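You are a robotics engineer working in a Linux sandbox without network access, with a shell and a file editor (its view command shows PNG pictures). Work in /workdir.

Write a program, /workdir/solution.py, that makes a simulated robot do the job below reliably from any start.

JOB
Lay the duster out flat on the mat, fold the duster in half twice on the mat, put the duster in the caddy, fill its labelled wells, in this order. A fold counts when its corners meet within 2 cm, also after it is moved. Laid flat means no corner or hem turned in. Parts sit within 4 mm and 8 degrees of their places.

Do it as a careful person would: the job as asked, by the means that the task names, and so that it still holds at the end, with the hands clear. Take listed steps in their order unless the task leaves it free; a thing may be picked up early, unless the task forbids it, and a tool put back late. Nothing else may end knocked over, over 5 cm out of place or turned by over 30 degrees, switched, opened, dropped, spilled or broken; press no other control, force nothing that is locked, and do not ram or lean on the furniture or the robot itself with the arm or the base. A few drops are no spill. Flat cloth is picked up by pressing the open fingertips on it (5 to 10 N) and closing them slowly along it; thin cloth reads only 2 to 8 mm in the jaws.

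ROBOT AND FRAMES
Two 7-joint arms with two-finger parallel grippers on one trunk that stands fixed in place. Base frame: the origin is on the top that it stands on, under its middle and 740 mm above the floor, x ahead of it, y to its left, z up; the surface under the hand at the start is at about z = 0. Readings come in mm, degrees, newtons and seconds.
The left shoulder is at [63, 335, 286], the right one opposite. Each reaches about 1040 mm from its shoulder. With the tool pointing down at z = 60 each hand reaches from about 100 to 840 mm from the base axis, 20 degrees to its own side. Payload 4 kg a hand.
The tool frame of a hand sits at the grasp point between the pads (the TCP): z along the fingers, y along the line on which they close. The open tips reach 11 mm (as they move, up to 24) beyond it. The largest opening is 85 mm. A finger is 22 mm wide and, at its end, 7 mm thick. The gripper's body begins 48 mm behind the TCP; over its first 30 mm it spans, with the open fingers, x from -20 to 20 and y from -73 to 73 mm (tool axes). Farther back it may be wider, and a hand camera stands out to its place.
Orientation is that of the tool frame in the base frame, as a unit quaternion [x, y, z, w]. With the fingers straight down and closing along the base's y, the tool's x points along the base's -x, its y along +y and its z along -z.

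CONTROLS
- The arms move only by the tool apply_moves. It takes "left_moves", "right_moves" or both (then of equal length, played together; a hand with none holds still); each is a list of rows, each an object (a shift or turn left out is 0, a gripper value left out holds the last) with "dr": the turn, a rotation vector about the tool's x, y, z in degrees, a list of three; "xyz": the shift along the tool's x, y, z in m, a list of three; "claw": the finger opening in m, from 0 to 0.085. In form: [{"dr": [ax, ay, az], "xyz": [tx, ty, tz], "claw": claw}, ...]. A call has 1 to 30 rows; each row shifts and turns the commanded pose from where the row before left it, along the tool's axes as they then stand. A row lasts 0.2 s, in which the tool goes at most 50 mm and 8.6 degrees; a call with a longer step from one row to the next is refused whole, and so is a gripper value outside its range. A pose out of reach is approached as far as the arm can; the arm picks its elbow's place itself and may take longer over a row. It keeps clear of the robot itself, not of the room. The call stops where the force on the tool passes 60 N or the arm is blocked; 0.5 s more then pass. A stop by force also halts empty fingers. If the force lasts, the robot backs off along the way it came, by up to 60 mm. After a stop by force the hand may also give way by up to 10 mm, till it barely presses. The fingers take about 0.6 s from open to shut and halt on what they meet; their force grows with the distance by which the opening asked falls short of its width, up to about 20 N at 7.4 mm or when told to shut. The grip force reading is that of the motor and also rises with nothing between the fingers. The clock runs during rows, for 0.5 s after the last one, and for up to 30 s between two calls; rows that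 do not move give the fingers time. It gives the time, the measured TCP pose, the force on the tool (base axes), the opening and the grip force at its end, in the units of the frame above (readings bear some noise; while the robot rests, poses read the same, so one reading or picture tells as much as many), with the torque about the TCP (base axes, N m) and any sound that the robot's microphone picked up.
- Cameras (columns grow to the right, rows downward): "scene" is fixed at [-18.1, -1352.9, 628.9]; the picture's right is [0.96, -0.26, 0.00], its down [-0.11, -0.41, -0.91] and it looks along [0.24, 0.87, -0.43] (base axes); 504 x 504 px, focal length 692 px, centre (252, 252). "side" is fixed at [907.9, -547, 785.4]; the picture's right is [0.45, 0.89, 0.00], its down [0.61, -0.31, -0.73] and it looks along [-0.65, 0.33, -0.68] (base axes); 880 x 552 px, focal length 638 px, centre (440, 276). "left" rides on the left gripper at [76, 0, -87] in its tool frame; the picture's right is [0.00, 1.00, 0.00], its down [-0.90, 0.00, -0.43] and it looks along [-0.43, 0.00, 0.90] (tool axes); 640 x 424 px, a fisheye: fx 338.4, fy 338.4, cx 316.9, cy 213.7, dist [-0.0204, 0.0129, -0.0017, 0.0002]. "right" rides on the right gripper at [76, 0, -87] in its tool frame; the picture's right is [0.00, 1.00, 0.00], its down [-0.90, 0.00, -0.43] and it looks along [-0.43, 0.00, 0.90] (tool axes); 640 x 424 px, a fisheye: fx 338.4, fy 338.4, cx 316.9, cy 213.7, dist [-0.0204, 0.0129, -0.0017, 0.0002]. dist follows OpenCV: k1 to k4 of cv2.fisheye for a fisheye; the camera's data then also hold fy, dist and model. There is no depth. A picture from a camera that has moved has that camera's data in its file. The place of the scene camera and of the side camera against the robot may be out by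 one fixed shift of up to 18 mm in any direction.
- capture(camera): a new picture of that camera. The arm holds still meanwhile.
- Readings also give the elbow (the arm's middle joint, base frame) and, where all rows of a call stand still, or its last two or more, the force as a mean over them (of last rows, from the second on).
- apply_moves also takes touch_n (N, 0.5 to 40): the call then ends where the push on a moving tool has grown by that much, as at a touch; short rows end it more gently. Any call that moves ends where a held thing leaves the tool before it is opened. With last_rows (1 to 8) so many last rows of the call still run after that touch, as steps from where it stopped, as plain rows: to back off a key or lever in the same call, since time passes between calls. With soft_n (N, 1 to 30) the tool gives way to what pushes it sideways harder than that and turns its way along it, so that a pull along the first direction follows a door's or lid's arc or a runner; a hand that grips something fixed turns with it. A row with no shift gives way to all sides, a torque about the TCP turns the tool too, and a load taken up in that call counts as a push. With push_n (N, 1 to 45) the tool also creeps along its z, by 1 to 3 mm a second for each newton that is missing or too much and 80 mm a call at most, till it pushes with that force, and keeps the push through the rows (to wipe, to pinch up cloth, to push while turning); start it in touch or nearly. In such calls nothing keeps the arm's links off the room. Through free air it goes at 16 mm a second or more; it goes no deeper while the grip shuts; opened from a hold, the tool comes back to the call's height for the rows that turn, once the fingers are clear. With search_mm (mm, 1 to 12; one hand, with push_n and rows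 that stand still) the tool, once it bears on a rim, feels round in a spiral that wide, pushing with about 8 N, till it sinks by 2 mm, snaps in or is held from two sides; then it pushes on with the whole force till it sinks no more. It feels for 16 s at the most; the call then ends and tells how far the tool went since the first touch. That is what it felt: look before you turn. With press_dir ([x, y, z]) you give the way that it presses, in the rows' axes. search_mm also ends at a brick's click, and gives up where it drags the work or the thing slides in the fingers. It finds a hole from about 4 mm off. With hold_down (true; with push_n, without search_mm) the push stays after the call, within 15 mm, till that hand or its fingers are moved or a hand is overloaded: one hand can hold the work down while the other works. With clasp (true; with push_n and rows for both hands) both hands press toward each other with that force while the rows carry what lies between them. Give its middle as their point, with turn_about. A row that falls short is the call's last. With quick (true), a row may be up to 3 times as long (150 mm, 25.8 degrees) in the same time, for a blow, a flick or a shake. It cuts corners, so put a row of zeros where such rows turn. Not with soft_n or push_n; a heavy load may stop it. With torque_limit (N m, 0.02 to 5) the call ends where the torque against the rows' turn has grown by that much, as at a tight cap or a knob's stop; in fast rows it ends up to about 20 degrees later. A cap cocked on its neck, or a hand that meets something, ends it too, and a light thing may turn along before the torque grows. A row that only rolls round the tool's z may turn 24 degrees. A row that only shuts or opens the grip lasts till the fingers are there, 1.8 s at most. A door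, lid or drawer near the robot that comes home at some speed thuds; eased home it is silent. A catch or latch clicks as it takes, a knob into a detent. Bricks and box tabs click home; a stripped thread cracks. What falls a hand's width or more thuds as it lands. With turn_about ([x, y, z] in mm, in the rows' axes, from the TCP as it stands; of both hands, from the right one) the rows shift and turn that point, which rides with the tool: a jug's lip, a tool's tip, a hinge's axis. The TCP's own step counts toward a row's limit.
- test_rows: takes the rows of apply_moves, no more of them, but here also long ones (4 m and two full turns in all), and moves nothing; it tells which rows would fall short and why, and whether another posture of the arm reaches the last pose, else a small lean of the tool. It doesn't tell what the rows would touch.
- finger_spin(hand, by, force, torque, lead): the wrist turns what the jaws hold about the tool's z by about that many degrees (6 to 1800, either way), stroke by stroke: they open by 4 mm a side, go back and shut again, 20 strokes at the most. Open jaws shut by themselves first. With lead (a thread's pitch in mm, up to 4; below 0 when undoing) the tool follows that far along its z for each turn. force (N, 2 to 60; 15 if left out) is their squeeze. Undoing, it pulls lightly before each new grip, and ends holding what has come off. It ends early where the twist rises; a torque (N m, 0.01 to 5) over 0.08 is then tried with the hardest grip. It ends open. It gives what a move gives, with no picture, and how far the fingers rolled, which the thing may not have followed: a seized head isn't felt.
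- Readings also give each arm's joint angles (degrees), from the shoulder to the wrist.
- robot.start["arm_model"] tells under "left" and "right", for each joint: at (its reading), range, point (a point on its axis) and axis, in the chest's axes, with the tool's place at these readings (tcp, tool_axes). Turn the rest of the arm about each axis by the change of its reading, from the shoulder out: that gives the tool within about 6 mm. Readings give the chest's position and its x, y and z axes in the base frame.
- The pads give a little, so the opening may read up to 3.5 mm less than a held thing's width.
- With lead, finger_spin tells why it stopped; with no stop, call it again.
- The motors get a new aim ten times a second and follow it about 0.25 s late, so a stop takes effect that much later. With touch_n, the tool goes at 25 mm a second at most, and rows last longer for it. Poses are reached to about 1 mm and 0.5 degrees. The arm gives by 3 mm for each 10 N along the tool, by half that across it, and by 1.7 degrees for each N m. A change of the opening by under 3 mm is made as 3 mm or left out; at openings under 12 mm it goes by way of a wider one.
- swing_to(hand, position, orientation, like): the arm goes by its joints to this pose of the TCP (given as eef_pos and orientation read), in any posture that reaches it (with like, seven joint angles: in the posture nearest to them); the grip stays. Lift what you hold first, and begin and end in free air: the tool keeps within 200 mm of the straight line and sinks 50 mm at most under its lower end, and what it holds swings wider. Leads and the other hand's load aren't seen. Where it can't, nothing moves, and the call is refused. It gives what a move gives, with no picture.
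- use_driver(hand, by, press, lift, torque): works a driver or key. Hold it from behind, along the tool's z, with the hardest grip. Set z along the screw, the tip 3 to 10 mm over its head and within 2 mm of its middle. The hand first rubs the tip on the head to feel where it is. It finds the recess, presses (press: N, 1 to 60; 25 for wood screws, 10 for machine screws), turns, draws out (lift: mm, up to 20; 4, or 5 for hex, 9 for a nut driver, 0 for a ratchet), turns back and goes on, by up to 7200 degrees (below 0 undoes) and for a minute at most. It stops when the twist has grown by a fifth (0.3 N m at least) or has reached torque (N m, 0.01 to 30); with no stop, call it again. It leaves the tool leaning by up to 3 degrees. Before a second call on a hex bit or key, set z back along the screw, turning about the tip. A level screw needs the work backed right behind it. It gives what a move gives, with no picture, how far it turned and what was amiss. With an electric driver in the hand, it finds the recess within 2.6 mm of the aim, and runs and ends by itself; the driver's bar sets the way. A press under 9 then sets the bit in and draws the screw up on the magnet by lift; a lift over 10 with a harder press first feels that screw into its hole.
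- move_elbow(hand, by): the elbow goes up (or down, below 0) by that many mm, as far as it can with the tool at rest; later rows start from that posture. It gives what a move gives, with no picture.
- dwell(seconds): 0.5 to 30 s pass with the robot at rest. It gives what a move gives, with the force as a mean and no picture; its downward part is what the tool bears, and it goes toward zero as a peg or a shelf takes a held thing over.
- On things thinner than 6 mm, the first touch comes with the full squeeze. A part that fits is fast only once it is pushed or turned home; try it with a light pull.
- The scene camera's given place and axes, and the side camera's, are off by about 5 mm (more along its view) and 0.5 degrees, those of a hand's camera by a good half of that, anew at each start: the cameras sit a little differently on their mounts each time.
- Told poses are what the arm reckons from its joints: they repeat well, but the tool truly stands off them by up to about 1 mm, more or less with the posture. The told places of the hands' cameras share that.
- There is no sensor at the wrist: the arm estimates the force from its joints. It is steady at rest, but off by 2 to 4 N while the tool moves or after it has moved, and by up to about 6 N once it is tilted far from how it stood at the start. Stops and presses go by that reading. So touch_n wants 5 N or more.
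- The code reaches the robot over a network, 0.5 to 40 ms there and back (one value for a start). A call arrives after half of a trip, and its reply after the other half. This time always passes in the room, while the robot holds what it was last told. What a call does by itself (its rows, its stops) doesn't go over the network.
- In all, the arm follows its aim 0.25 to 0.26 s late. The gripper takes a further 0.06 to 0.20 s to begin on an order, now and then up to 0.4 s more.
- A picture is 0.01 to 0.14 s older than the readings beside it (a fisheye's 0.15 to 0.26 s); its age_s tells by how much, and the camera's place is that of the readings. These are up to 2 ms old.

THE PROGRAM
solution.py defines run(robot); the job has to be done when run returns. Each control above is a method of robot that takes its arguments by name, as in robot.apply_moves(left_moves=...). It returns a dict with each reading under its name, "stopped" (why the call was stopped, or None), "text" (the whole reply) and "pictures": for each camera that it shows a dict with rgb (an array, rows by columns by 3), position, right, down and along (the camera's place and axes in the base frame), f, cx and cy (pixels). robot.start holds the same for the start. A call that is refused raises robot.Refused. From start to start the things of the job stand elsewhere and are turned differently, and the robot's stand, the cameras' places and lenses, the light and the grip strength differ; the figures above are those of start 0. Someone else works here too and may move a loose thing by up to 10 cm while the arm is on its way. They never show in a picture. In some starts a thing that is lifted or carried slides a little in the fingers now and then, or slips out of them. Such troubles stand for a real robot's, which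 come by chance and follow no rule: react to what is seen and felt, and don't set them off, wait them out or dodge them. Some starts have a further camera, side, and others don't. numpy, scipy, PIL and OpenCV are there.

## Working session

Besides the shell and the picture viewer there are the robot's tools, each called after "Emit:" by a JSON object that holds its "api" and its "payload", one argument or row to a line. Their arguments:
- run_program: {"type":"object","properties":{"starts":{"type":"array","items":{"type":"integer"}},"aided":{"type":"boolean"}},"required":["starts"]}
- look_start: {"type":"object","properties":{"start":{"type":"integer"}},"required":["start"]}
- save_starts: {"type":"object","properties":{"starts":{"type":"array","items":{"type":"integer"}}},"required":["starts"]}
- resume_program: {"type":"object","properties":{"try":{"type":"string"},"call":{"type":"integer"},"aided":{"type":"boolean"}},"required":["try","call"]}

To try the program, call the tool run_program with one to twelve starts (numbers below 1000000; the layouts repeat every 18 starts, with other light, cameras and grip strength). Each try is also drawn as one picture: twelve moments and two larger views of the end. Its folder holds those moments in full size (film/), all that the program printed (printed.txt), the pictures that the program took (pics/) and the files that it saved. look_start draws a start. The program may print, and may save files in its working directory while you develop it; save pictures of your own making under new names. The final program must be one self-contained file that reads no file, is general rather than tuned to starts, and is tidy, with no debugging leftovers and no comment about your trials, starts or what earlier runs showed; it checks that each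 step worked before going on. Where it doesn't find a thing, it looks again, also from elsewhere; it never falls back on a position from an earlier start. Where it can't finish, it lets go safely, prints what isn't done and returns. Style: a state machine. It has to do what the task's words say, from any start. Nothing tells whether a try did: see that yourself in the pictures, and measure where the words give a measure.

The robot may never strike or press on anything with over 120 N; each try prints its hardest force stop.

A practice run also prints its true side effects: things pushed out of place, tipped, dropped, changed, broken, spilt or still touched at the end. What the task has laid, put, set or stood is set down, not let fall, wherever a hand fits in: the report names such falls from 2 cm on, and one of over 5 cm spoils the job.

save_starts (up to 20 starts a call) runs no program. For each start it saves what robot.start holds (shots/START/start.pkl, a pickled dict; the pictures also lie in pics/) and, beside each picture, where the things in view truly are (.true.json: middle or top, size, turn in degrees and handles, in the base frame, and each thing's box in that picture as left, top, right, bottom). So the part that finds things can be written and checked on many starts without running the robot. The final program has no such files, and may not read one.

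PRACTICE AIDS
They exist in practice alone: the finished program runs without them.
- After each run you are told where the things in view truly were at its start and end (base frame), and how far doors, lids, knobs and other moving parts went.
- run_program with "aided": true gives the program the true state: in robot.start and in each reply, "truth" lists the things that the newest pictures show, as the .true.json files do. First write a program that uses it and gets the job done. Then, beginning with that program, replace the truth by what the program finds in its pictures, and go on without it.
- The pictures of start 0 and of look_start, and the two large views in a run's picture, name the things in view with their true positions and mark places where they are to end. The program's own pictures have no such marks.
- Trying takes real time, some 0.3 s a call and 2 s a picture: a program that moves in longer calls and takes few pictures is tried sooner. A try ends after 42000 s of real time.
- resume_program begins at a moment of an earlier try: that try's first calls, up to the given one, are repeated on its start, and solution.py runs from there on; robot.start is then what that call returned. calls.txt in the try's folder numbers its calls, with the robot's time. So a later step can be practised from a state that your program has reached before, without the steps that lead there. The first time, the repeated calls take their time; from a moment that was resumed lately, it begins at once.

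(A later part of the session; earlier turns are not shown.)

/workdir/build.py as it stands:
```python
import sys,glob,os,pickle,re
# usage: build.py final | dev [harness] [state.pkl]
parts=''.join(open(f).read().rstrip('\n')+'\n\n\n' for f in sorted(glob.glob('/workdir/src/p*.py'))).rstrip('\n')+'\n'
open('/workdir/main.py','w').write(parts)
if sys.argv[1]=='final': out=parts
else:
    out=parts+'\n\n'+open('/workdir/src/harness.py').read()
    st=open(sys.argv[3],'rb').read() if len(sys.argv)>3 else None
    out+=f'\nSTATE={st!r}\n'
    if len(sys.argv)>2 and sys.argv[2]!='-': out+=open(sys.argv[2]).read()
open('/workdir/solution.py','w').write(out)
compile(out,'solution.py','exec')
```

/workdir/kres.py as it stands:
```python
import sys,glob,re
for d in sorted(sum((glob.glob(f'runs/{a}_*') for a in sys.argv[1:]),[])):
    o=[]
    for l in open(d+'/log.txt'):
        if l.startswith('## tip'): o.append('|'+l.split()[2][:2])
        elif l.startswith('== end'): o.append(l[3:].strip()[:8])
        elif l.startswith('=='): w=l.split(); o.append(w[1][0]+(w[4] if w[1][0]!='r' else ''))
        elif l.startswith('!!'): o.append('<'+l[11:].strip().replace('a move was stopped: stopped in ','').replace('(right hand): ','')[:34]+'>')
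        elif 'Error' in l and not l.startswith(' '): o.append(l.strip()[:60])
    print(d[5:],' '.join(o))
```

```bash
cd /workdir && cat f1.py; ls runs | sed 's/_.*//' | uniq | tail -30 | tr '\n' ' '; python f1.py 143 144 151 | cut -c1-220
```

```text
import sys,re,glob,numpy as np
f=lambda a:str(np.round(a).astype(int).tolist()).replace(' ','')
for d in sorted(sum((glob.glob(f'runs/{a}_*') if '_' not in a else ['runs/'+a] for a in sys.argv[1:]),[])):
    on=False; out=[]; c=None; g=[]; last=''
    for l in open(d+'/log.txt'):
        if l.startswith('== fold_once'): on=True; out.append('flat'+f(c)+' seen'+last)
        elif l.startswith('==') and on: break
        m=re.match(r' +cloth (\[\[.*\]\]) sides',l)
        if m: last=f(np.array(eval(m[1]))-c[:,:2])
        m=re.search(r'gap=(\S+)',l)
        if m and on and float(m[1])<12 and len(g)<4: g.append(m[1])
        m=re.search(r'own (\[\[.*\]\]) D.*top (\S+)',l)
        if m:
            c=np.array(eval(m[1]))
            if on and np.linalg.norm(c[0]-c[3])<150 and 'capture' not in l: out.append(f"top{m[2][:-2]} A-D{f(c[0]-c[3])} B-C{f(c[1]-c[2])} u{c[:,0].mean():.0f}")
    print(d[5:],out[:1][0] if out else '','\n    ',g,' | '.join(out[1:3]+out[-1:]))
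125 126 127 128 129 130 131 132 133 134 135 136 137 138 139 140 141 142 143 144 145 146 147 148 149 150 151 152 153 154 143_start0 flat[[-98,-135,5],[260,-130,1],[260,226,1],[-97,221,4]] seen[[1,2],[-1,2],[0,0],[3,1]] 
     ['2.5', '2.5', '2.5', '2.5'] top207 A-D[-10,-8,-3] B-C[-5,-10,1] u103 | top26 A-D[-8,-7,3] B-C[-7,-7,1] u81 | top17 A-D[-8,-7,3] B-C[-6,-7,1] u81
143_start14 flat[[-100,-130,3],[257,-129,1],[256,225,1],[-100,224,6]] seen[[3,0],[-1,-1],[0,-4],[4,-2]] 
     ['2.4', '2.0', '2.4', '2.0'] top209 A-D[-10,-8,0] B-C[-8,-19,-3] u104 | top28 A-D[-8,-5,2] B-C[-8,-13,1] u82 | top18 A-D[-8,-5,2] B-C[-8,-13,1] u82
143_start19 flat[[-99,-129,3],[260,-129,1],[262,226,1],[-98,226,5]] seen[[3,0],[-3,0],[-1,-4],[4,-3]] 
     ['2.4', '1.9', '2.4', '1.9'] top207 A-D[-11,-18,-3] B-C[-6,-14,-1] u103 | top26 A-D[-8,-7,3] B-C[-6,-9,1] u82 | top17 A-D[-8,-7,3] B-C[-6,-9,1] u82
143_start21 flat[[-101,-135,3],[257,-132,1],[262,225,1],[-98,222,3]] seen[[3,2],[-2,3],[-2,0],[3,-1]] 
     ['2.4', '2.0', '2.0', '2.0'] top208 A-D[-12,-10,-2] B-C[-7,-11,-3] u106 | top27 A-D[-10,-8,1] B-C[-8,-11,1] u84 | top18 A-D[-10,-9,1] B-C[-8,-11,1] u84
143_start22 flat[[-95,-132,3],[260,-132,1],[262,223,1],[-91,223,7]] seen[[2,0],[-2,1],[-1,-2],[1,-1]] 
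     ['2.0', '2.0', '2.0', '2.0'] top206 A-D[-9,-7,-3] B-C[-7,-8,0] u104 | top25 A-D[-6,-7,1] B-C[-5,-7,1] u83 | top18 A-D[-5,-8,1] B-C[-5,-7,1] u84
143_start23 flat[[-99,-132,3],[257,-129,1],[256,225,1],[-103,224,4]] seen[[3,1],[-2,1],[0,-3],[6,-1]] 
     ['3.0', '2.2', '2.2', '2.2'] top208 A-D[-12,-9,-1] B-C[-7,-5,-3] u104 | top27 A-D[-4,-14,0] B-C[-5,-9,1] u79 | top31 A-D[-5,-15,0] B-C[-5,-9,1] u79
143_start28 flat[[-98,-134,3],[260,-132,3],[266,225,1],[-93,221,5]] seen[[2,1],[-2,1],[-2,-2],[2,-1]] 
     ['2.8', '2.0', '2.8', '2.0'] top208 A-D[-13,-10,-1] B-C[-10,-9,0] u107 | top26 A-D[-9,-8,3] B-C[-9,-7,5] u84 | top17 A-D[-9,-8,3] B-C[-9,-7,5] u84
143_start29 flat[[-95,-132,5],[260,-130,1],[262,226,1],[-96,222,3]] seen[[1,0],[-1,1],[0,-2],[3,-3]] 
     ['2.3', '2.3', '2.3', '2.3'] top208 A-D[-8,-5,-4] B-C[-6,-12,1] u106 | top26 A-D[-6,-6,4] B-C[-7,-6,1] u84 | top18 A-D[-7,-7,4] B-C[-7,-6,1] u84
143_start33 flat[[-97,-132,6],[262,-126,1],[260,228,1],[-98,222,5]] seen[[3,0],[-1,0],[0,-4],[5,-1]] 
     ['2.3', '2.1', '2.3', '2.1'] top208 A-D[-10,-9,-2] B-C[-6,-6,-2] u103 | top27 A-D[-7,-10,5] B-C[-7,-10,1] u84 | top17 A-D[-7,-10,5] B-C[-7,-10,1] u84
143_start34 flat[[-101,-125,8],[256,-127,1],[260,228,1],[-98,227,3]] seen[[2,2],[1,3],[2,1],[3,0]] 
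     ['2.7', '2.3', '2.7', '1.9'] top205 A-D[-9,-4,-4] B-C[-10,-17,-1] u103 | top26 A-D[-10,-7,6] B-C[-7,-10,0] u82 | top18 A-D[-9,-8,7] B-C[-7,-10,0] u82
143_start35 flat[[-93,-133,3],[260,-132,1],[264,221,1],[-96,223,4]] seen[[1,1],[-1,2],[-2,-1],[2,-1]] 
     ['2.4', '2.4', '2.4', '2.4'] top205 A-D[-12,-9,-1] B-C[-5,-12,-1] u103 | top26 A-D[-8,-9,2] B-C[-7,-7,1] u80 | top18 A-D[-9,-8,2] B-C[-7,-7,1] u80
143_start9 flat[[-100,-132,3],[260,-132,1],[262,224,1],[-98,223,5]] seen[[3,2],[-1,4],[-1,1],[3,0]] 
     ['2.4', '1.6', '2.4', '1.6'] top205 A-D[-19,-7,1] B-C[-11,-23,-1] u100 | top30 A-D[-15,-12,1] B-C[-9,-17,1] u86 | top34 A-D[-15,-12,1] B-C[-10,-15,0] u87
144_start0 flat[[-97,-132,3],[260,-129,1],[258,226,1],[-100,222,3]] seen[[3,3],[-1,1],[0,0],[5,0]] 
     ['2.5', '2.5', '2.5', '2.5'] top210 A-D[-11,-5,3] B-C[-9,-11,-1] u101 | top29 A-D[-7,-5,1] B-C[-9,-8,1] u80 | top19 A-D[-7,-5,1] B-C[-9,-8,1] u80
144_start29 flat[[-103,-129,3],[255,-130,1],[260,227,1],[-98,226,3]] seen[[-1,1],[-5,3],[-6,-2],[-1,-2]] 
     ['4.0', '2.0', '2.3', '2.0'] top206 A-D[-12,-8,0] B-C[-9,-11,-1] u108 | top25 A-D[-8,-9,1] B-C[-7,-7,1] u85 | top17 A-D[-8,-9,1] B-C[-7,-7,1] u85
144_start34 flat[[-98,-132,3],[259,-129,1],[261,228,1],[-98,224,5]] seen[[3,1],[-1,2],[-1,-1],[3,0]] 
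     ['2.3', '1.5', '2.3', '2.3'] top207 A-D[-9,-38,6] B-C[-11,-13,-2] u107 | top27 A-D[-12,-4,2] B-C[-10,-6,1] u83 | top20 A-D[-12,-3,2] B-C[-10,-6,1] u84
144_start35  
     [] 
144_start36 flat[[-100,-129,3],[257,-129,2],[259,226,1],[-98,220,14]] seen[[6,0],[1,0],[0,-2],[2,2]] 
     ['2.7', '2.1', '1.7', '2.1'] top206 A-D[-30,-6,30] B-C[-26,-13,-6] u104 | top26 A-D[-26,27,0] B-C[-27,-10,6] u81 | top17 A-D[-27,26,0] B-C[-27,-10,6] u81
144_start38  
     [] 
144_start42 flat[[-99,-136,3],[260,-134,1],[260,222,1],[-98,219,3]] seen[[3,2],[-1,3],[-2,0],[3,0]] 
     ['2.4', '2.0', '2.4', '2.0'] top207 A-D[-10,-6,2] B-C[-9,-14,-1] u102 | top27 A-D[-8,-7,2] B-C[-8,-8,2] u81 | top17 A-D[-8,-7,2] B-C[-8,-8,2] u81
144_start43 flat[[-100,-136,3],[259,-132,1],[260,226,1],[-99,221,5]] seen[[3,1],[0,1],[1,-3],[6,-1]] 
     ['2.0', '2.0', '2.0', '2.0'] top206 A-D[-11,-6,0] B-C[-9,-11,0] u102 | top26 A-D[-10,-7,1] B-C[-9,-10,1] u80 | top18 A-D[-9,-7,1] B-C[-9,-10,1] u80
144_start44 flat[[-98,-134,3],[260,-132,1],[264,224,1],[-96,223,4]] seen[[3,-1],[-2,1],[-3,-2],[2,-2]] 
     ['2.3', '2.1', '2.3', '2.1'] top206 A-D[-11,-5,-2] B-C[-8,-12,0] u104 | top26 A-D[-7,-7,3] B-C[-8,-9,1] u83 | top17 A-D[-7,-7,3] B-C[-8,-9,1] u83
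144_start9 flat[[-98,-136,3],[260,-132,1],[255,226,2],[-102,215,5]] seen[[2,0],[-1,1],[-2,-1],[3,-1]] 
     ['2.0', '2.0', '2.0', '2.0'] top209 A-D[-15,-12,-2] B-C[-5,-12,-1] u106 | top26 A-D[-10,-10,0] B-C[-5,-9,2] u82 | top18 A-D[-9,-11,0] B-C[-5,-9,2] u82
151_start45 flat[[-101,-127,10],[257,-124,2],[259,233,1],[-100,223,3]] seen[[1,-1],[-1,1],[0,-2],[7,0]] 
     ['2.4', '1.5', '2.4', '2.0'] top209 A-D[-11,-23,4] B-C[-14,-9,1] u106 | top26 A-D[-11,-6,8] B-C[-10,-6,4] u82 | top18 A-D[-10,-7,8] B-C[-10,-6,4] u82
151_start46 flat[[-98,-134,3],[260,-133,1],[261,224,1],[-98,219,3]] seen[[4,1],[0,3],[0,0],[4,0]] 
     ['2.6', '1.9', '2.6', '1.9'] top209 A-D[-9,-4,-3] B-C[-9,-11,0] u101 | top27 A-D[-8,-7,1] B-C[-7,-9,2] u83 | top18 A-D[-8,-9,1] B-C[-7,-9,2] u83
151_start47 flat[[-102,-132,4],[257,-132,1],[259,223,1],[-100,223,3]] seen[[4,3],[0,3],[0,1],[5,0]] 
     ['2.3', '2.1', '2.3', '2.1'] top209 A-D[-9,-8,0] B-C[-8,-12,0] u102 | top26 A-D[-9,-6,3] B-C[-7,-7,2] u80 | top18 A-D[-8,-5,3] B-C[-7,-8,2] u80
151_start48 flat[[-100,-134,4],[259,-130,1],[260,228,1],[-100,222,3]] seen[[3,2],[0,2],[1,-2],[5,0]] 
     ['2.3', '2.1', '2.3', '2.1'] top209 A-D[-12,-6,0] B-C[-9,-13,0] u102 | top26 A-D[-8,-7,2] B-C[-8,-8,1] u81 | top17 A-D[-8,-7,2] B-C[-8,-8,1] u81
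151_start49 flat[[-93,-132,3],[260,-131,2],[263,226,1],[-95,222,4]] seen[[1,3],[-1,2],[-1,-1],[3,0]] 
     ['2.1', '2.4', '2.1', '2.4'] top209 A-D[-15,-6,0] B-C[-9,-6,0] u104 | top26 A-D[-10,-9,1] B-C[-7,-7,5] u81 | top18 A-D[-10,-9,1] B-C[-7,-7,5] u81
151_start50 flat[[-95,-132,3],[261,-134,1],[262,223,1],[-95,220,3]] seen[[1,1],[-2,2],[0,-1],[2,0]] 
     ['2.4', '2.0', '2.4', '2.0'] top209 A-D[-12,-8,1] B-C[-9,-14,-1] u106 | top27 A-D[-8,-7,2] B-C[-8,-10,2] u83 | top18 A-D[-8,-8,2] B-C[-8,-10,2] u83
151_start51 flat[[-98,-132,4],[260,-129,1],[262,226,1],[-98,223,4]] seen[[0,1],[-2,0],[0,-2],[3,-1]] 
     ['2.3', '2.1', '2.3', '2.1'] top208 A-D[-11,-7,2] B-C[-11,-8,-3] u106 | top25 A-D[-8,-6,0] B-C[-10,-8,2] u84 | top18 A-D[-8,-6,0] B-C[-10,-8,2] u84
151_start52 flat[[-102,-136,5],[257,-131,1],[255,226,1],[-104,218,4]] seen[[5,2],[0,2],[3,-1],[7,0]] 
     ['2.4', '1.9', '2.4', '1.9'] top209 A-D[-11,-10,-3] B-C[-11,-12,-2] u102 | top26 A-D[-7,-10,1] B-C[-8,-9,1] u79 | top18 A-D[-7,-10,1] B-C[-8,-9,1] u79
151_start53 flat[[-95,-130,3],[262,-130,1],[262,226,1],[-95,223,8]] seen[[2,0],[-4,0],[-2,-5],[1,-1]] 
     ['1.9', '1.9', '1.9', '1.9'] top209 A-D[-10,-15,-3] B-C[-6,-13,0] u105 | top25 A-D[-7,-9,0] B-C[-6,-8,1] u84 | top18 A-D[-7,-9,0] B-C[-6,-8,1] u84
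151_start54 flat[[-98,-128,8],[256,-126,1],[257,230,2],[-102,226,4]] seen[[2,0],[0,2],[0,-1],[3,-1]] 
     ['2.8', '2.3', '2.8', '2.3'] top208 A-D[-10,-9,0] B-C[-4,-11,-1] u106 | top27 A-D[-6,-6,7] B-C[-4,-7,2] u82 | top16 A-D[-6,-6,7] B-C[-4,-7,2] u82
151_start55 flat[[-98,-136,5],[260,-132,1],[262,223,2],[-93,221,4]] seen[[0,1],[-2,0],[-2,-1],[2,-3]] 
     ['2.4', '1.9', '2.4', '1.9'] top208 A-D[-2,-11,-1] B-C[-42,-23,6] u98 | top27 A-D[-3,-9,2] B-C[-22,-10,2] u82 | top25 A-D[-2,-8,2] B-C[-22,-10,2] u82
151_start56 flat[[-96,-132,3],[260,-130,1],[261,224,1],[-98,224,6]] seen[[2,2],[-1,2],[-1,0],[3,0]] 
     ['2.3', '2.3', '2.3', '2.3'] top208 A-D[-8,-24,1] B-C[-5,-12,0] u104 | top26 A-D[-6,-11,0] B-C[-4,-8,1] u80 | top18 A-D[-5,-12,0] B-C[-6,-8,1] u80
```

```bash
cd /workdir && cat b.sh b2.sh r2.sh r3.sh r4.sh res.py; ls runs/152_start1021 runs/152_start1021/pics | head -60
```

```text
python build.py dev - && sed -i 's/^STOP=None; FIRST=None; NOREC=True/STOP="fill"; FIRST=None; NOREC=False/; s/if nm==STOP or/if nm in (STOP,STOP and "lay_anew") or/' solution.py
python build.py dev - && sed -i 's/^STOP=None; FIRST=None; NOREC=True/STOP="lay_anew"; FIRST=None; NOREC=False/' solution.py
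# build for a fold-2 resume: r2.sh RUN CALL [stop]
python build.py dev - $(ls runs/$1/state_$(printf %03d $2)_*.pkl | tail -1) && sed -i "s/^STOP=None/STOP=\"${3:-put_in}\"/" solution.py
# r3.sh extra RUN CALL
python build.py dev $1 $(ls runs/$2/state_$(printf %03d $3)_*.pkl | tail -1)
# r4.sh RUN CALL STATE STOP : resume, with recovery allowed
python build.py dev - runs/$1/state_$(printf %03d $2)_$3.pkl && sed -i "s/^STOP=None; FIRST=None; NOREC=True/STOP=\"${4:-none}\"; FIRST=None; NOREC=False/" solution.py
import sys,re,glob,collections,numpy as np
def rel(c,rot=0):
    a=np.radians(rot); R=np.array([[np.cos(a),-np.sin(a),0],[np.sin(a),np.cos(a),0],[0,0,1]]); return str(np.round((c[1:]-c[0])@R.T).astype(int).tolist()).replace(' ','')
for d in sorted(sum((glob.glob(f'runs/{a}_*') if '_' not in a else ['runs/'+a] for a in sys.argv[1:]),[]),key=lambda d:(d[:8],int(d.split('start')[1]))):
    out=[]; c=None; T=collections.Counter(); it={}; seen=set(); st=''
    for l in open(d+'/log.txt'):
        m=re.search(r'own (\[\[.*\]\]) D (\S+)',l)
        if m: c=np.array(eval(m[1])); D=m[2]
        if l.startswith('=='):
            w=l.split(); st=w[1]+'#'+(w[4] if len(w)>4 else '')
            if w[1]=='put_in' and 'p' not in seen: seen.add('p'); out.append(f'mat A{c[0,:2].tolist()} {rel(c)} {D}')
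            if w[1]=='lay_anew': out.append(st)
            if w[1]=='end' and c is not None: out.append(f'end {rel(c,90)} {D}')
        if l.startswith('!!'):
            k=l[11:].strip().replace('a move was stopped: stopped in row','row')[:44]; T[k]+=1
            if T[k]==1: out.append(f'<{st} {k}>')
        m=re.search(r'true (tool oil|polish|grease|round).*\[([^\]]*)\] tilt (\d+)',l)
        if m: it[m[1]]=float(m[2].split()[2])
    ok=sum(abs(it.get(k,0)-z)<1.5 for k,z in (('tool oil',58),('polish',27),('grease',44),('round',57)))
    print(d[5:],f'wells {ok}',' '.join(out))
runs/152_start1021:
calls.txt
film
film.png
pics
printed.txt
solution.py

runs/152_start1021/pics:
000_left.json
000_left.png
000_right.json
000_right.png
000_scene.json
000_scene.png
000_side.json
000_side.png
001_right.json
001_right.png
003_right.json
003_right.png
006_right.json
006_right.png
008_right.json
008_right.png
011_right.json
011_right.png
015_right.json
015_right.png
018_right.json
018_right.png
024_right.json
024_right.png
027_right.json
027_right.png
034_right.json
034_right.png
040_right.json
040_right.png
043_right.json
043_right.png
050_right.json
050_right.png
056_right.json
056_right.png
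059_right.json
059_right.png
066_right.json
066_right.png
073_right.json
073_right.png
076_right.json
076_right.png
083_right.json
083_right.png
098_right.json
098_right.png
104_right.json
104_right.png
110_right.json
```

```bash
cd /workdir && python build.py dev k1.py
```

```text
(no output)
```

Emit:
{"api": "run_program", "payload": {
  "starts": [57,58,59,60,61,1018],
  "aided": true
}}

```text
start 57: the program ran to its end; ended at 489 s after 290 calls; force stops 0; side effects: none; picture: runs/155_start57/film.png
truly, at the start (base frame, mm): duster middle [456.0, -515.0, 17.0], its own corners [[326.0, -582.0, 12.0], [513.0, -657.0, 5.0], [578.0, -510.0, 5.0], [387.0, -388.0, 5.0]], 35% lying open; mat top [110.0, -103.0, 2.0], turned 45.0 degrees; caddy top [454.0, -515.0, 4.0], turned 67.0 degrees; caddy middle [469.0, -479.0, 13.0], turned -23.0 degrees; tool oil dropper middle [194.0, -448.0, 54.0], turned -1.0 degrees; polish tin middle [360.0, -206.0, 24.0], turned 28.0 degrees; grease stick middle [229.0, -393.0, 40.0], turned -55.0 degrees; round brush middle [353.0, -293.0, 53.0], turned -21.0 degrees; deep twenty-four socket middle [584.0, -682.0, 33.0], turned -57.0 degrees; spark plug socket middle [641.0, -624.0, 32.0], turned -66.0 degrees; short thirty-two socket middle [524.0, -744.0, 19.0], turned 151.0 degrees; drive adaptor middle [705.0, -565.0, 20.0], turned -58.0 degrees; tall socket extension middle [638.0, -740.0, 63.0], turned -75.0 degrees; deep twenty-seven socket middle [698.0, -679.0, 33.0], turned -60.0 degrees; deep eighteen socket middle [576.0, -797.0, 33.0], turned 165.0 degrees
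truly, at the end (base frame, mm): duster middle [456.0, -515.0, 17.0], its own corners [[326.0, -582.0, 12.0], [513.0, -657.0, 5.0], [578.0, -510.0, 5.0], [387.0, -388.0, 5.0]], 35% lying open; mat top [110.0, -103.0, 2.0], turned 45.0 degrees; caddy top [454.0, -515.0, 4.0], turned 67.0 degrees; caddy middle [469.0, -479.0, 13.0], turned -23.0 degrees; tool oil dropper middle [594.0, -149.0, 54.0], turned -30.0 degrees; polish tin middle [714.0, -335.0, 23.0], turned 28.0 degrees; grease stick middle [646.0, -202.0, 40.0], turned 50.0 degrees; round brush middle [644.0, -264.0, 14.0], turned -133.0 degrees; drive adaptor middle [705.0, -565.0, 20.0], turned -58.0 degrees; spark plug socket middle [641.0, -624.0, 32.0], turned -66.0 degrees; short twenty-four socket middle [756.0, -619.0, 19.0], turned 175.0 degrees; deep twenty-seven socket middle [698.0, -679.0, 33.0], turned -60.0 degrees; deep twenty-four socket middle [584.0, -682.0, 33.0], turned -57.0 degrees

start 58: the program ran to its end; ended at 449 s after 256 calls; force stops 0; side effects: none; picture: runs/155_start58/film.png
truly, at the start (base frame, mm): duster middle [392.0, -526.0, 17.0], its own corners [[246.0, -512.0, 12.0], [364.0, -676.0, 5.0], [498.0, -587.0, 5.0], [402.0, -381.0, 5.0]], 34% lying open; mat top [110.0, -103.0, 2.0], turned 45.0 degrees; caddy top [390.0, -525.0, 4.0], turned 34.0 degrees; caddy middle [423.0, -503.0, 13.0], turned -56.0 degrees; tool oil dropper middle [174.0, -436.0, 54.0], turned -32.0 degrees; polish tin middle [396.0, -255.0, 23.0], turned 71.0 degrees; grease stick middle [266.0, -404.0, 40.0], turned 110.0 degrees; round brush middle [287.0, -322.0, 53.0], turned -50.0 degrees; deep twenty-four socket middle [584.0, -682.0, 33.0], turned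 -57.0 degrees; spark plug socket middle [641.0, -624.0, 32.0], turned -66.0 degrees; short thirty-two socket middle [524.0, -744.0, 19.0], turned 151.0 degrees; tall socket extension middle [638.0, -740.0, 63.0], turned -75.0 degrees; drive adaptor middle [705.0, -565.0, 20.0], turned -58.0 degrees
truly, at the end (base frame, mm): duster middle [392.0, -526.0, 17.0], its own corners [[246.0, -512.0, 12.0], [364.0, -676.0, 5.0], [498.0, -587.0, 5.0], [402.0, -381.0, 5.0]], 34% lying open; mat top [110.0, -103.0, 2.0], turned 45.0 degrees; caddy top [390.0, -525.0, 4.0], turned 34.0 degrees; caddy middle [423.0, -503.0, 13.0], turned -56.0 degrees; tool oil dropper middle [596.0, -149.0, 54.0], turned -73.0 degrees; polish tin middle [715.0, -334.0, 23.0], turned 70.0 degrees; grease stick middle [628.0, -259.0, 15.0], turned 21.0 degrees; round brush middle [749.0, -308.0, 14.0], turned 50.0 degrees; drive adaptor middle [705.0, -565.0, 20.0], turned -58.0 degrees; spark plug socket middle [641.0, -624.0, 32.0], turned -66.0 degrees; short twenty-four socket middle [756.0, -619.0, 19.0], turned 175.0 degrees; deep twenty-four socket middle [584.0, -682.0, 33.0], turned -57.0 degrees; deep twenty-seven socket middle [698.0, -679.0, 33.0], turned -60.0 degrees

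start 59: the program ran to its end; ended at 340 s after 176 calls; force stops 0; side effects: none; picture: runs/155_start59/film.png
truly, at the start (base frame, mm): duster middle [466.0, -448.0, 17.0], its own corners [[320.0, -467.0, 12.0], [471.0, -601.0, 5.0], [582.0, -484.0, 5.0], [443.0, -305.0, 5.0]], 35% lying open; mat top [110.0, -103.0, 2.0], turned 45.0 degrees; caddy top [463.0, -447.0, 4.0], turned 47.0 degrees; caddy middle [490.0, -419.0, 13.0], turned -43.0 degrees; tool oil dropper middle [228.0, -455.0, 54.0], turned -172.0 degrees; polish tin middle [323.0, -252.0, 24.0], turned -44.0 degrees; grease stick middle [263.0, -380.0, 40.0], turned 171.0 degrees; round brush middle [295.0, -304.0, 53.0], turned -50.0 degrees; deep twenty-four socket middle [584.0, -682.0, 33.0], turned -57.0 degrees; short thirty-two socket middle [524.0, -744.0, 19.0], turned 151.0 degrees; tall socket extension middle [638.0, -740.0, 63.0], turned -75.0 degrees; spark plug socket middle [641.0, -624.0, 32.0], turned -66.0 degrees; deep eighteen socket middle [576.0, -797.0, 33.0], turned 165.0 degrees; deep twenty-seven socket middle [698.0, -679.0, 33.0], turned -60.0 degrees; drive adaptor middle [705.0, -565.0, 20.0], turned -58.0 degrees; short twenty-four socket middle [756.0, -619.0, 19.0], turned 175.0 degrees
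truly, at the end (base frame, mm): duster middle [466.0, -449.0, 17.0], its own corners [[320.0, -467.0, 12.0], [471.0, -601.0, 5.0], [582.0, -484.0, 5.0], [443.0, -305.0, 5.0]], 35% lying open; mat top [110.0, -103.0, 2.0], turned 45.0 degrees; caddy top [464.0, -447.0, 4.0], turned 47.0 degrees; caddy middle [490.0, -419.0, 13.0], turned -43.0 degrees; tool oil dropper middle [577.0, -129.0, 54.0], turned -173.0 degrees; polish tin middle [694.0, -316.0, 23.0], turned -44.0 degrees; grease stick middle [733.0, -134.0, 15.0], turned 58.0 degrees; round brush middle [626.0, -182.0, 53.0], turned -18.0 degrees

start 60: the program ran to its end; ended at 364 s after 198 calls; force stops 0; side effects: none; picture: runs/155_start60/film.png
truly, at the start (base frame, mm): duster middle [397.0, -514.0, 17.0], its own corners [[255.0, -551.0, 12.0], [421.0, -664.0, 5.0], [517.0, -535.0, 5.0], [356.0, -374.0, 5.0]], 35% lying open; mat top [110.0, -103.0, 2.0], turned 45.0 degrees; caddy top [394.0, -513.0, 4.0], turned 54.0 degrees; caddy middle [417.0, -481.0, 13.0], turned -36.0 degrees; tool oil dropper middle [256.0, -383.0, 54.0], turned 10.0 degrees; polish tin middle [415.0, -163.0, 24.0], turned 163.0 degrees; grease stick middle [164.0, -302.0, 42.0], turned 2.0 degrees; round brush middle [323.0, -303.0, 53.0], turned -28.0 degrees; deep twenty-four socket middle [584.0, -682.0, 33.0], turned -57.0 degrees; spark plug socket middle [641.0, -624.0, 32.0], turned -66.0 degrees; short thirty-two socket middle [524.0, -744.0, 19.0], turned 151.0 degrees; tall socket extension middle [638.0, -740.0, 63.0], turned -75.0 degrees
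truly, at the end (base frame, mm): duster middle [397.0, -514.0, 17.0], its own corners [[255.0, -551.0, 12.0], [421.0, -664.0, 5.0], [517.0, -535.0, 5.0], [356.0, -374.0, 5.0]], 35% lying open; mat top [110.0, -103.0, 2.0], turned 45.0 degrees; caddy top [394.0, -513.0, 4.0], turned 54.0 degrees; caddy middle [417.0, -481.0, 13.0], turned -36.0 degrees; tool oil dropper middle [647.0, -197.0, 54.0], turned 10.0 degrees; polish tin middle [713.0, -335.0, 23.0], turned 163.0 degrees; grease stick middle [577.0, -195.0, 40.0], turned 111.0 degrees; round brush middle [826.0, -221.0, 13.0], turned 36.0 degrees; spark plug socket middle [641.0, -624.0, 32.0], turned -66.0 degrees; deep twenty-four socket middle [584.0, -682.0, 33.0], turned -57.0 degrees

start 61: the program ran to its end; ended at 538 s after 309 calls; force stops 0; side effects: none; picture: runs/155_start61/film.png
truly, at the start (base frame, mm): duster middle [437.0, -494.0, 17.0], its own corners [[291.0, -505.0, 12.0], [434.0, -647.0, 5.0], [551.0, -537.0, 5.0], [423.0, -349.0, 5.0]], 35% lying open; mat top [110.0, -103.0, 2.0], turned 45.0 degrees; caddy top [435.0, -493.0, 4.0], turned 44.0 degrees; caddy middle [463.0, -466.0, 13.0], turned -46.0 degrees; tool oil dropper middle [218.0, -432.0, 54.0], turned 139.0 degrees; polish tin middle [372.0, -196.0, 24.0], turned -146.0 degrees; grease stick middle [393.0, -261.0, 40.0], turned 37.0 degrees; round brush middle [272.0, -324.0, 53.0], turned -59.0 degrees; deep twenty-four socket middle [584.0, -682.0, 33.0], turned -57.0 degrees; spark plug socket middle [641.0, -624.0, 32.0], turned -66.0 degrees; short thirty-two socket middle [524.0, -744.0, 19.0], turned 151.0 degrees; tall socket extension middle [638.0, -740.0, 63.0], turned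 -75.0 degrees; drive adaptor middle [705.0, -565.0, 20.0], turned -58.0 degrees; deep twenty-seven socket middle [698.0, -679.0, 33.0], turned -60.0 degrees; deep eighteen socket middle [576.0, -797.0, 33.0], turned 165.0 degrees; short twenty-four socket middle [756.0, -619.0, 19.0], turned 175.0 degrees
truly, at the end (base frame, mm): duster middle [437.0, -494.0, 17.0], its own corners [[291.0, -505.0, 12.0], [434.0, -647.0, 5.0], [551.0, -537.0, 5.0], [423.0, -349.0, 5.0]], 35% lying open; mat top [110.0, -103.0, 2.0], turned 45.0 degrees; caddy top [435.0, -493.0, 4.0], turned 44.0 degrees; caddy middle [463.0, -466.0, 13.0], turned -46.0 degrees; tool oil dropper middle [596.0, -143.0, 54.0], turned 123.0 degrees; polish tin middle [718.0, -329.0, 23.0], turned -146.0 degrees; grease stick middle [652.0, -274.0, 15.0], turned -162.0 degrees; round brush middle [651.0, -195.0, 53.0], turned -89.0 degrees; drive adaptor middle [705.0, -565.0, 20.0], turned -58.0 degrees; spark plug socket middle [641.0, -624.0, 32.0], turned -66.0 degrees; short twenty-four socket middle [756.0, -619.0, 19.0], turned 175.0 degrees; deep twenty-seven socket middle [698.0, -679.0, 33.0], turned -60.0 degrees; deep twenty-four socket middle [584.0, -682.0, 33.0], turned -57.0 degrees

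start 1018: the program ran to its end; ended at 471 s after 327 calls; force stops 0; side effects: none; picture: runs/155_start1018/film.png
truly, at the start (base frame, mm): duster middle [475.0, -422.0, 17.0], its own corners [[329.0, -411.0, 12.0], [450.0, -572.0, 5.0], [582.0, -480.0, 5.0], [482.0, -276.0, 5.0]], 34% lying open; mat top [110.0, -103.0, 2.0], turned 45.0 degrees; caddy top [473.0, -420.0, 4.0], turned 36.0 degrees; caddy middle [505.0, -398.0, 13.0], turned -54.0 degrees; tool oil dropper middle [239.0, -440.0, 54.0], turned -92.0 degrees; polish tin middle [356.0, -237.0, 23.0], turned -18.0 degrees; grease stick middle [458.0, -188.0, 40.0], turned -69.0 degrees; round brush middle [283.0, -365.0, 53.0], turned -75.0 degrees; deep twenty-four socket middle [584.0, -682.0, 33.0], turned -57.0 degrees; short thirty-two socket middle [524.0, -744.0, 19.0], turned 151.0 degrees; spark plug socket middle [641.0, -624.0, 32.0], turned -66.0 degrees; tall socket extension middle [638.0, -740.0, 63.0], turned -75.0 degrees; deep eighteen socket middle [576.0, -797.0, 33.0], turned 165.0 degrees; drive adaptor middle [705.0, -565.0, 20.0], turned -58.0 degrees; deep twenty-seven socket middle [698.0, -679.0, 33.0], turned -60.0 degrees; short twenty-four socket middle [756.0, -619.0, 19.0], turned 175.0 degrees
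truly, at the end (base frame, mm): duster middle [475.0, -422.0, 17.0], its own corners [[328.0, -411.0, 12.0], [449.0, -573.0, 5.0], [582.0, -480.0, 5.0], [482.0, -276.0, 5.0]], 34% lying open; mat top [110.0, -103.0, 2.0], turned 45.0 degrees; caddy top [473.0, -420.0, 4.0], turned 36.0 degrees; caddy middle [505.0, -398.0, 13.0], turned -54.0 degrees; tool oil dropper middle [273.0, -331.0, 54.0], turned -66.0 degrees; polish tin middle [731.0, -314.0, 23.0], turned -18.0 degrees; grease stick middle [662.0, -213.0, 40.0], turned -125.0 degrees; round brush middle [610.0, -161.0, 53.0], turned -91.0 degrees
```

```bash
cd /workdir; python kres.py 155
```

```text
155_start1018 s0 |gr r p27 p40 p53 p67 p80 p93 p106 p119 p132 p145 p158 p171 p184 p197 p210 p223 p236 p249 p262 p275 p288 p301 p314 SystemError: stuck
155_start57 s0 |br r p25 p38 p51 p64 |br r p91 |br r p121 p134 p147 p160 p173 p186 p199 p212 p225 p238 p251 p264 p277 SystemError: stuck
155_start58 s0 r p21 p34 p49 p64 |gr r p94 p107 p120 p122 p135 p149 p163 p176 p189 p202 p216 p230 p243 SystemError: stuck
155_start59 s0 |br r p26 p39 p52 p66 p79 |gr r p108 <row 6 the held thing left the tool> r p126 <the grease cannot be reached> r p136 <the grease cannot be reached> r p146 <the grease cannot be reached> r p156 <the grease cannot be reached> r p166 <the grease cannot be reached> r p176 <the grease cannot be reached> SystemError: stuck
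155_start60 s0 |br r p25 p38 p51 p64 |br r p93 |gr r p121 |br r p147 <the brush cannot be reached> r p157 <the brush cannot be reached> r p165 <the brush cannot be reached> r p174 <the brush cannot be reached> r p182 <the brush cannot be reached> r p190 <the brush cannot be reached> r p198 <the brush cannot be reached> SystemError: stuck
155_start61 s0 |gr r p25 p38 p53 p67 |oi r p96 r p112 |gr r p140 p153 p166 p179 p192 p205 p218 p231 p244 p257 p270 p283 p296 SystemError: stuck
```

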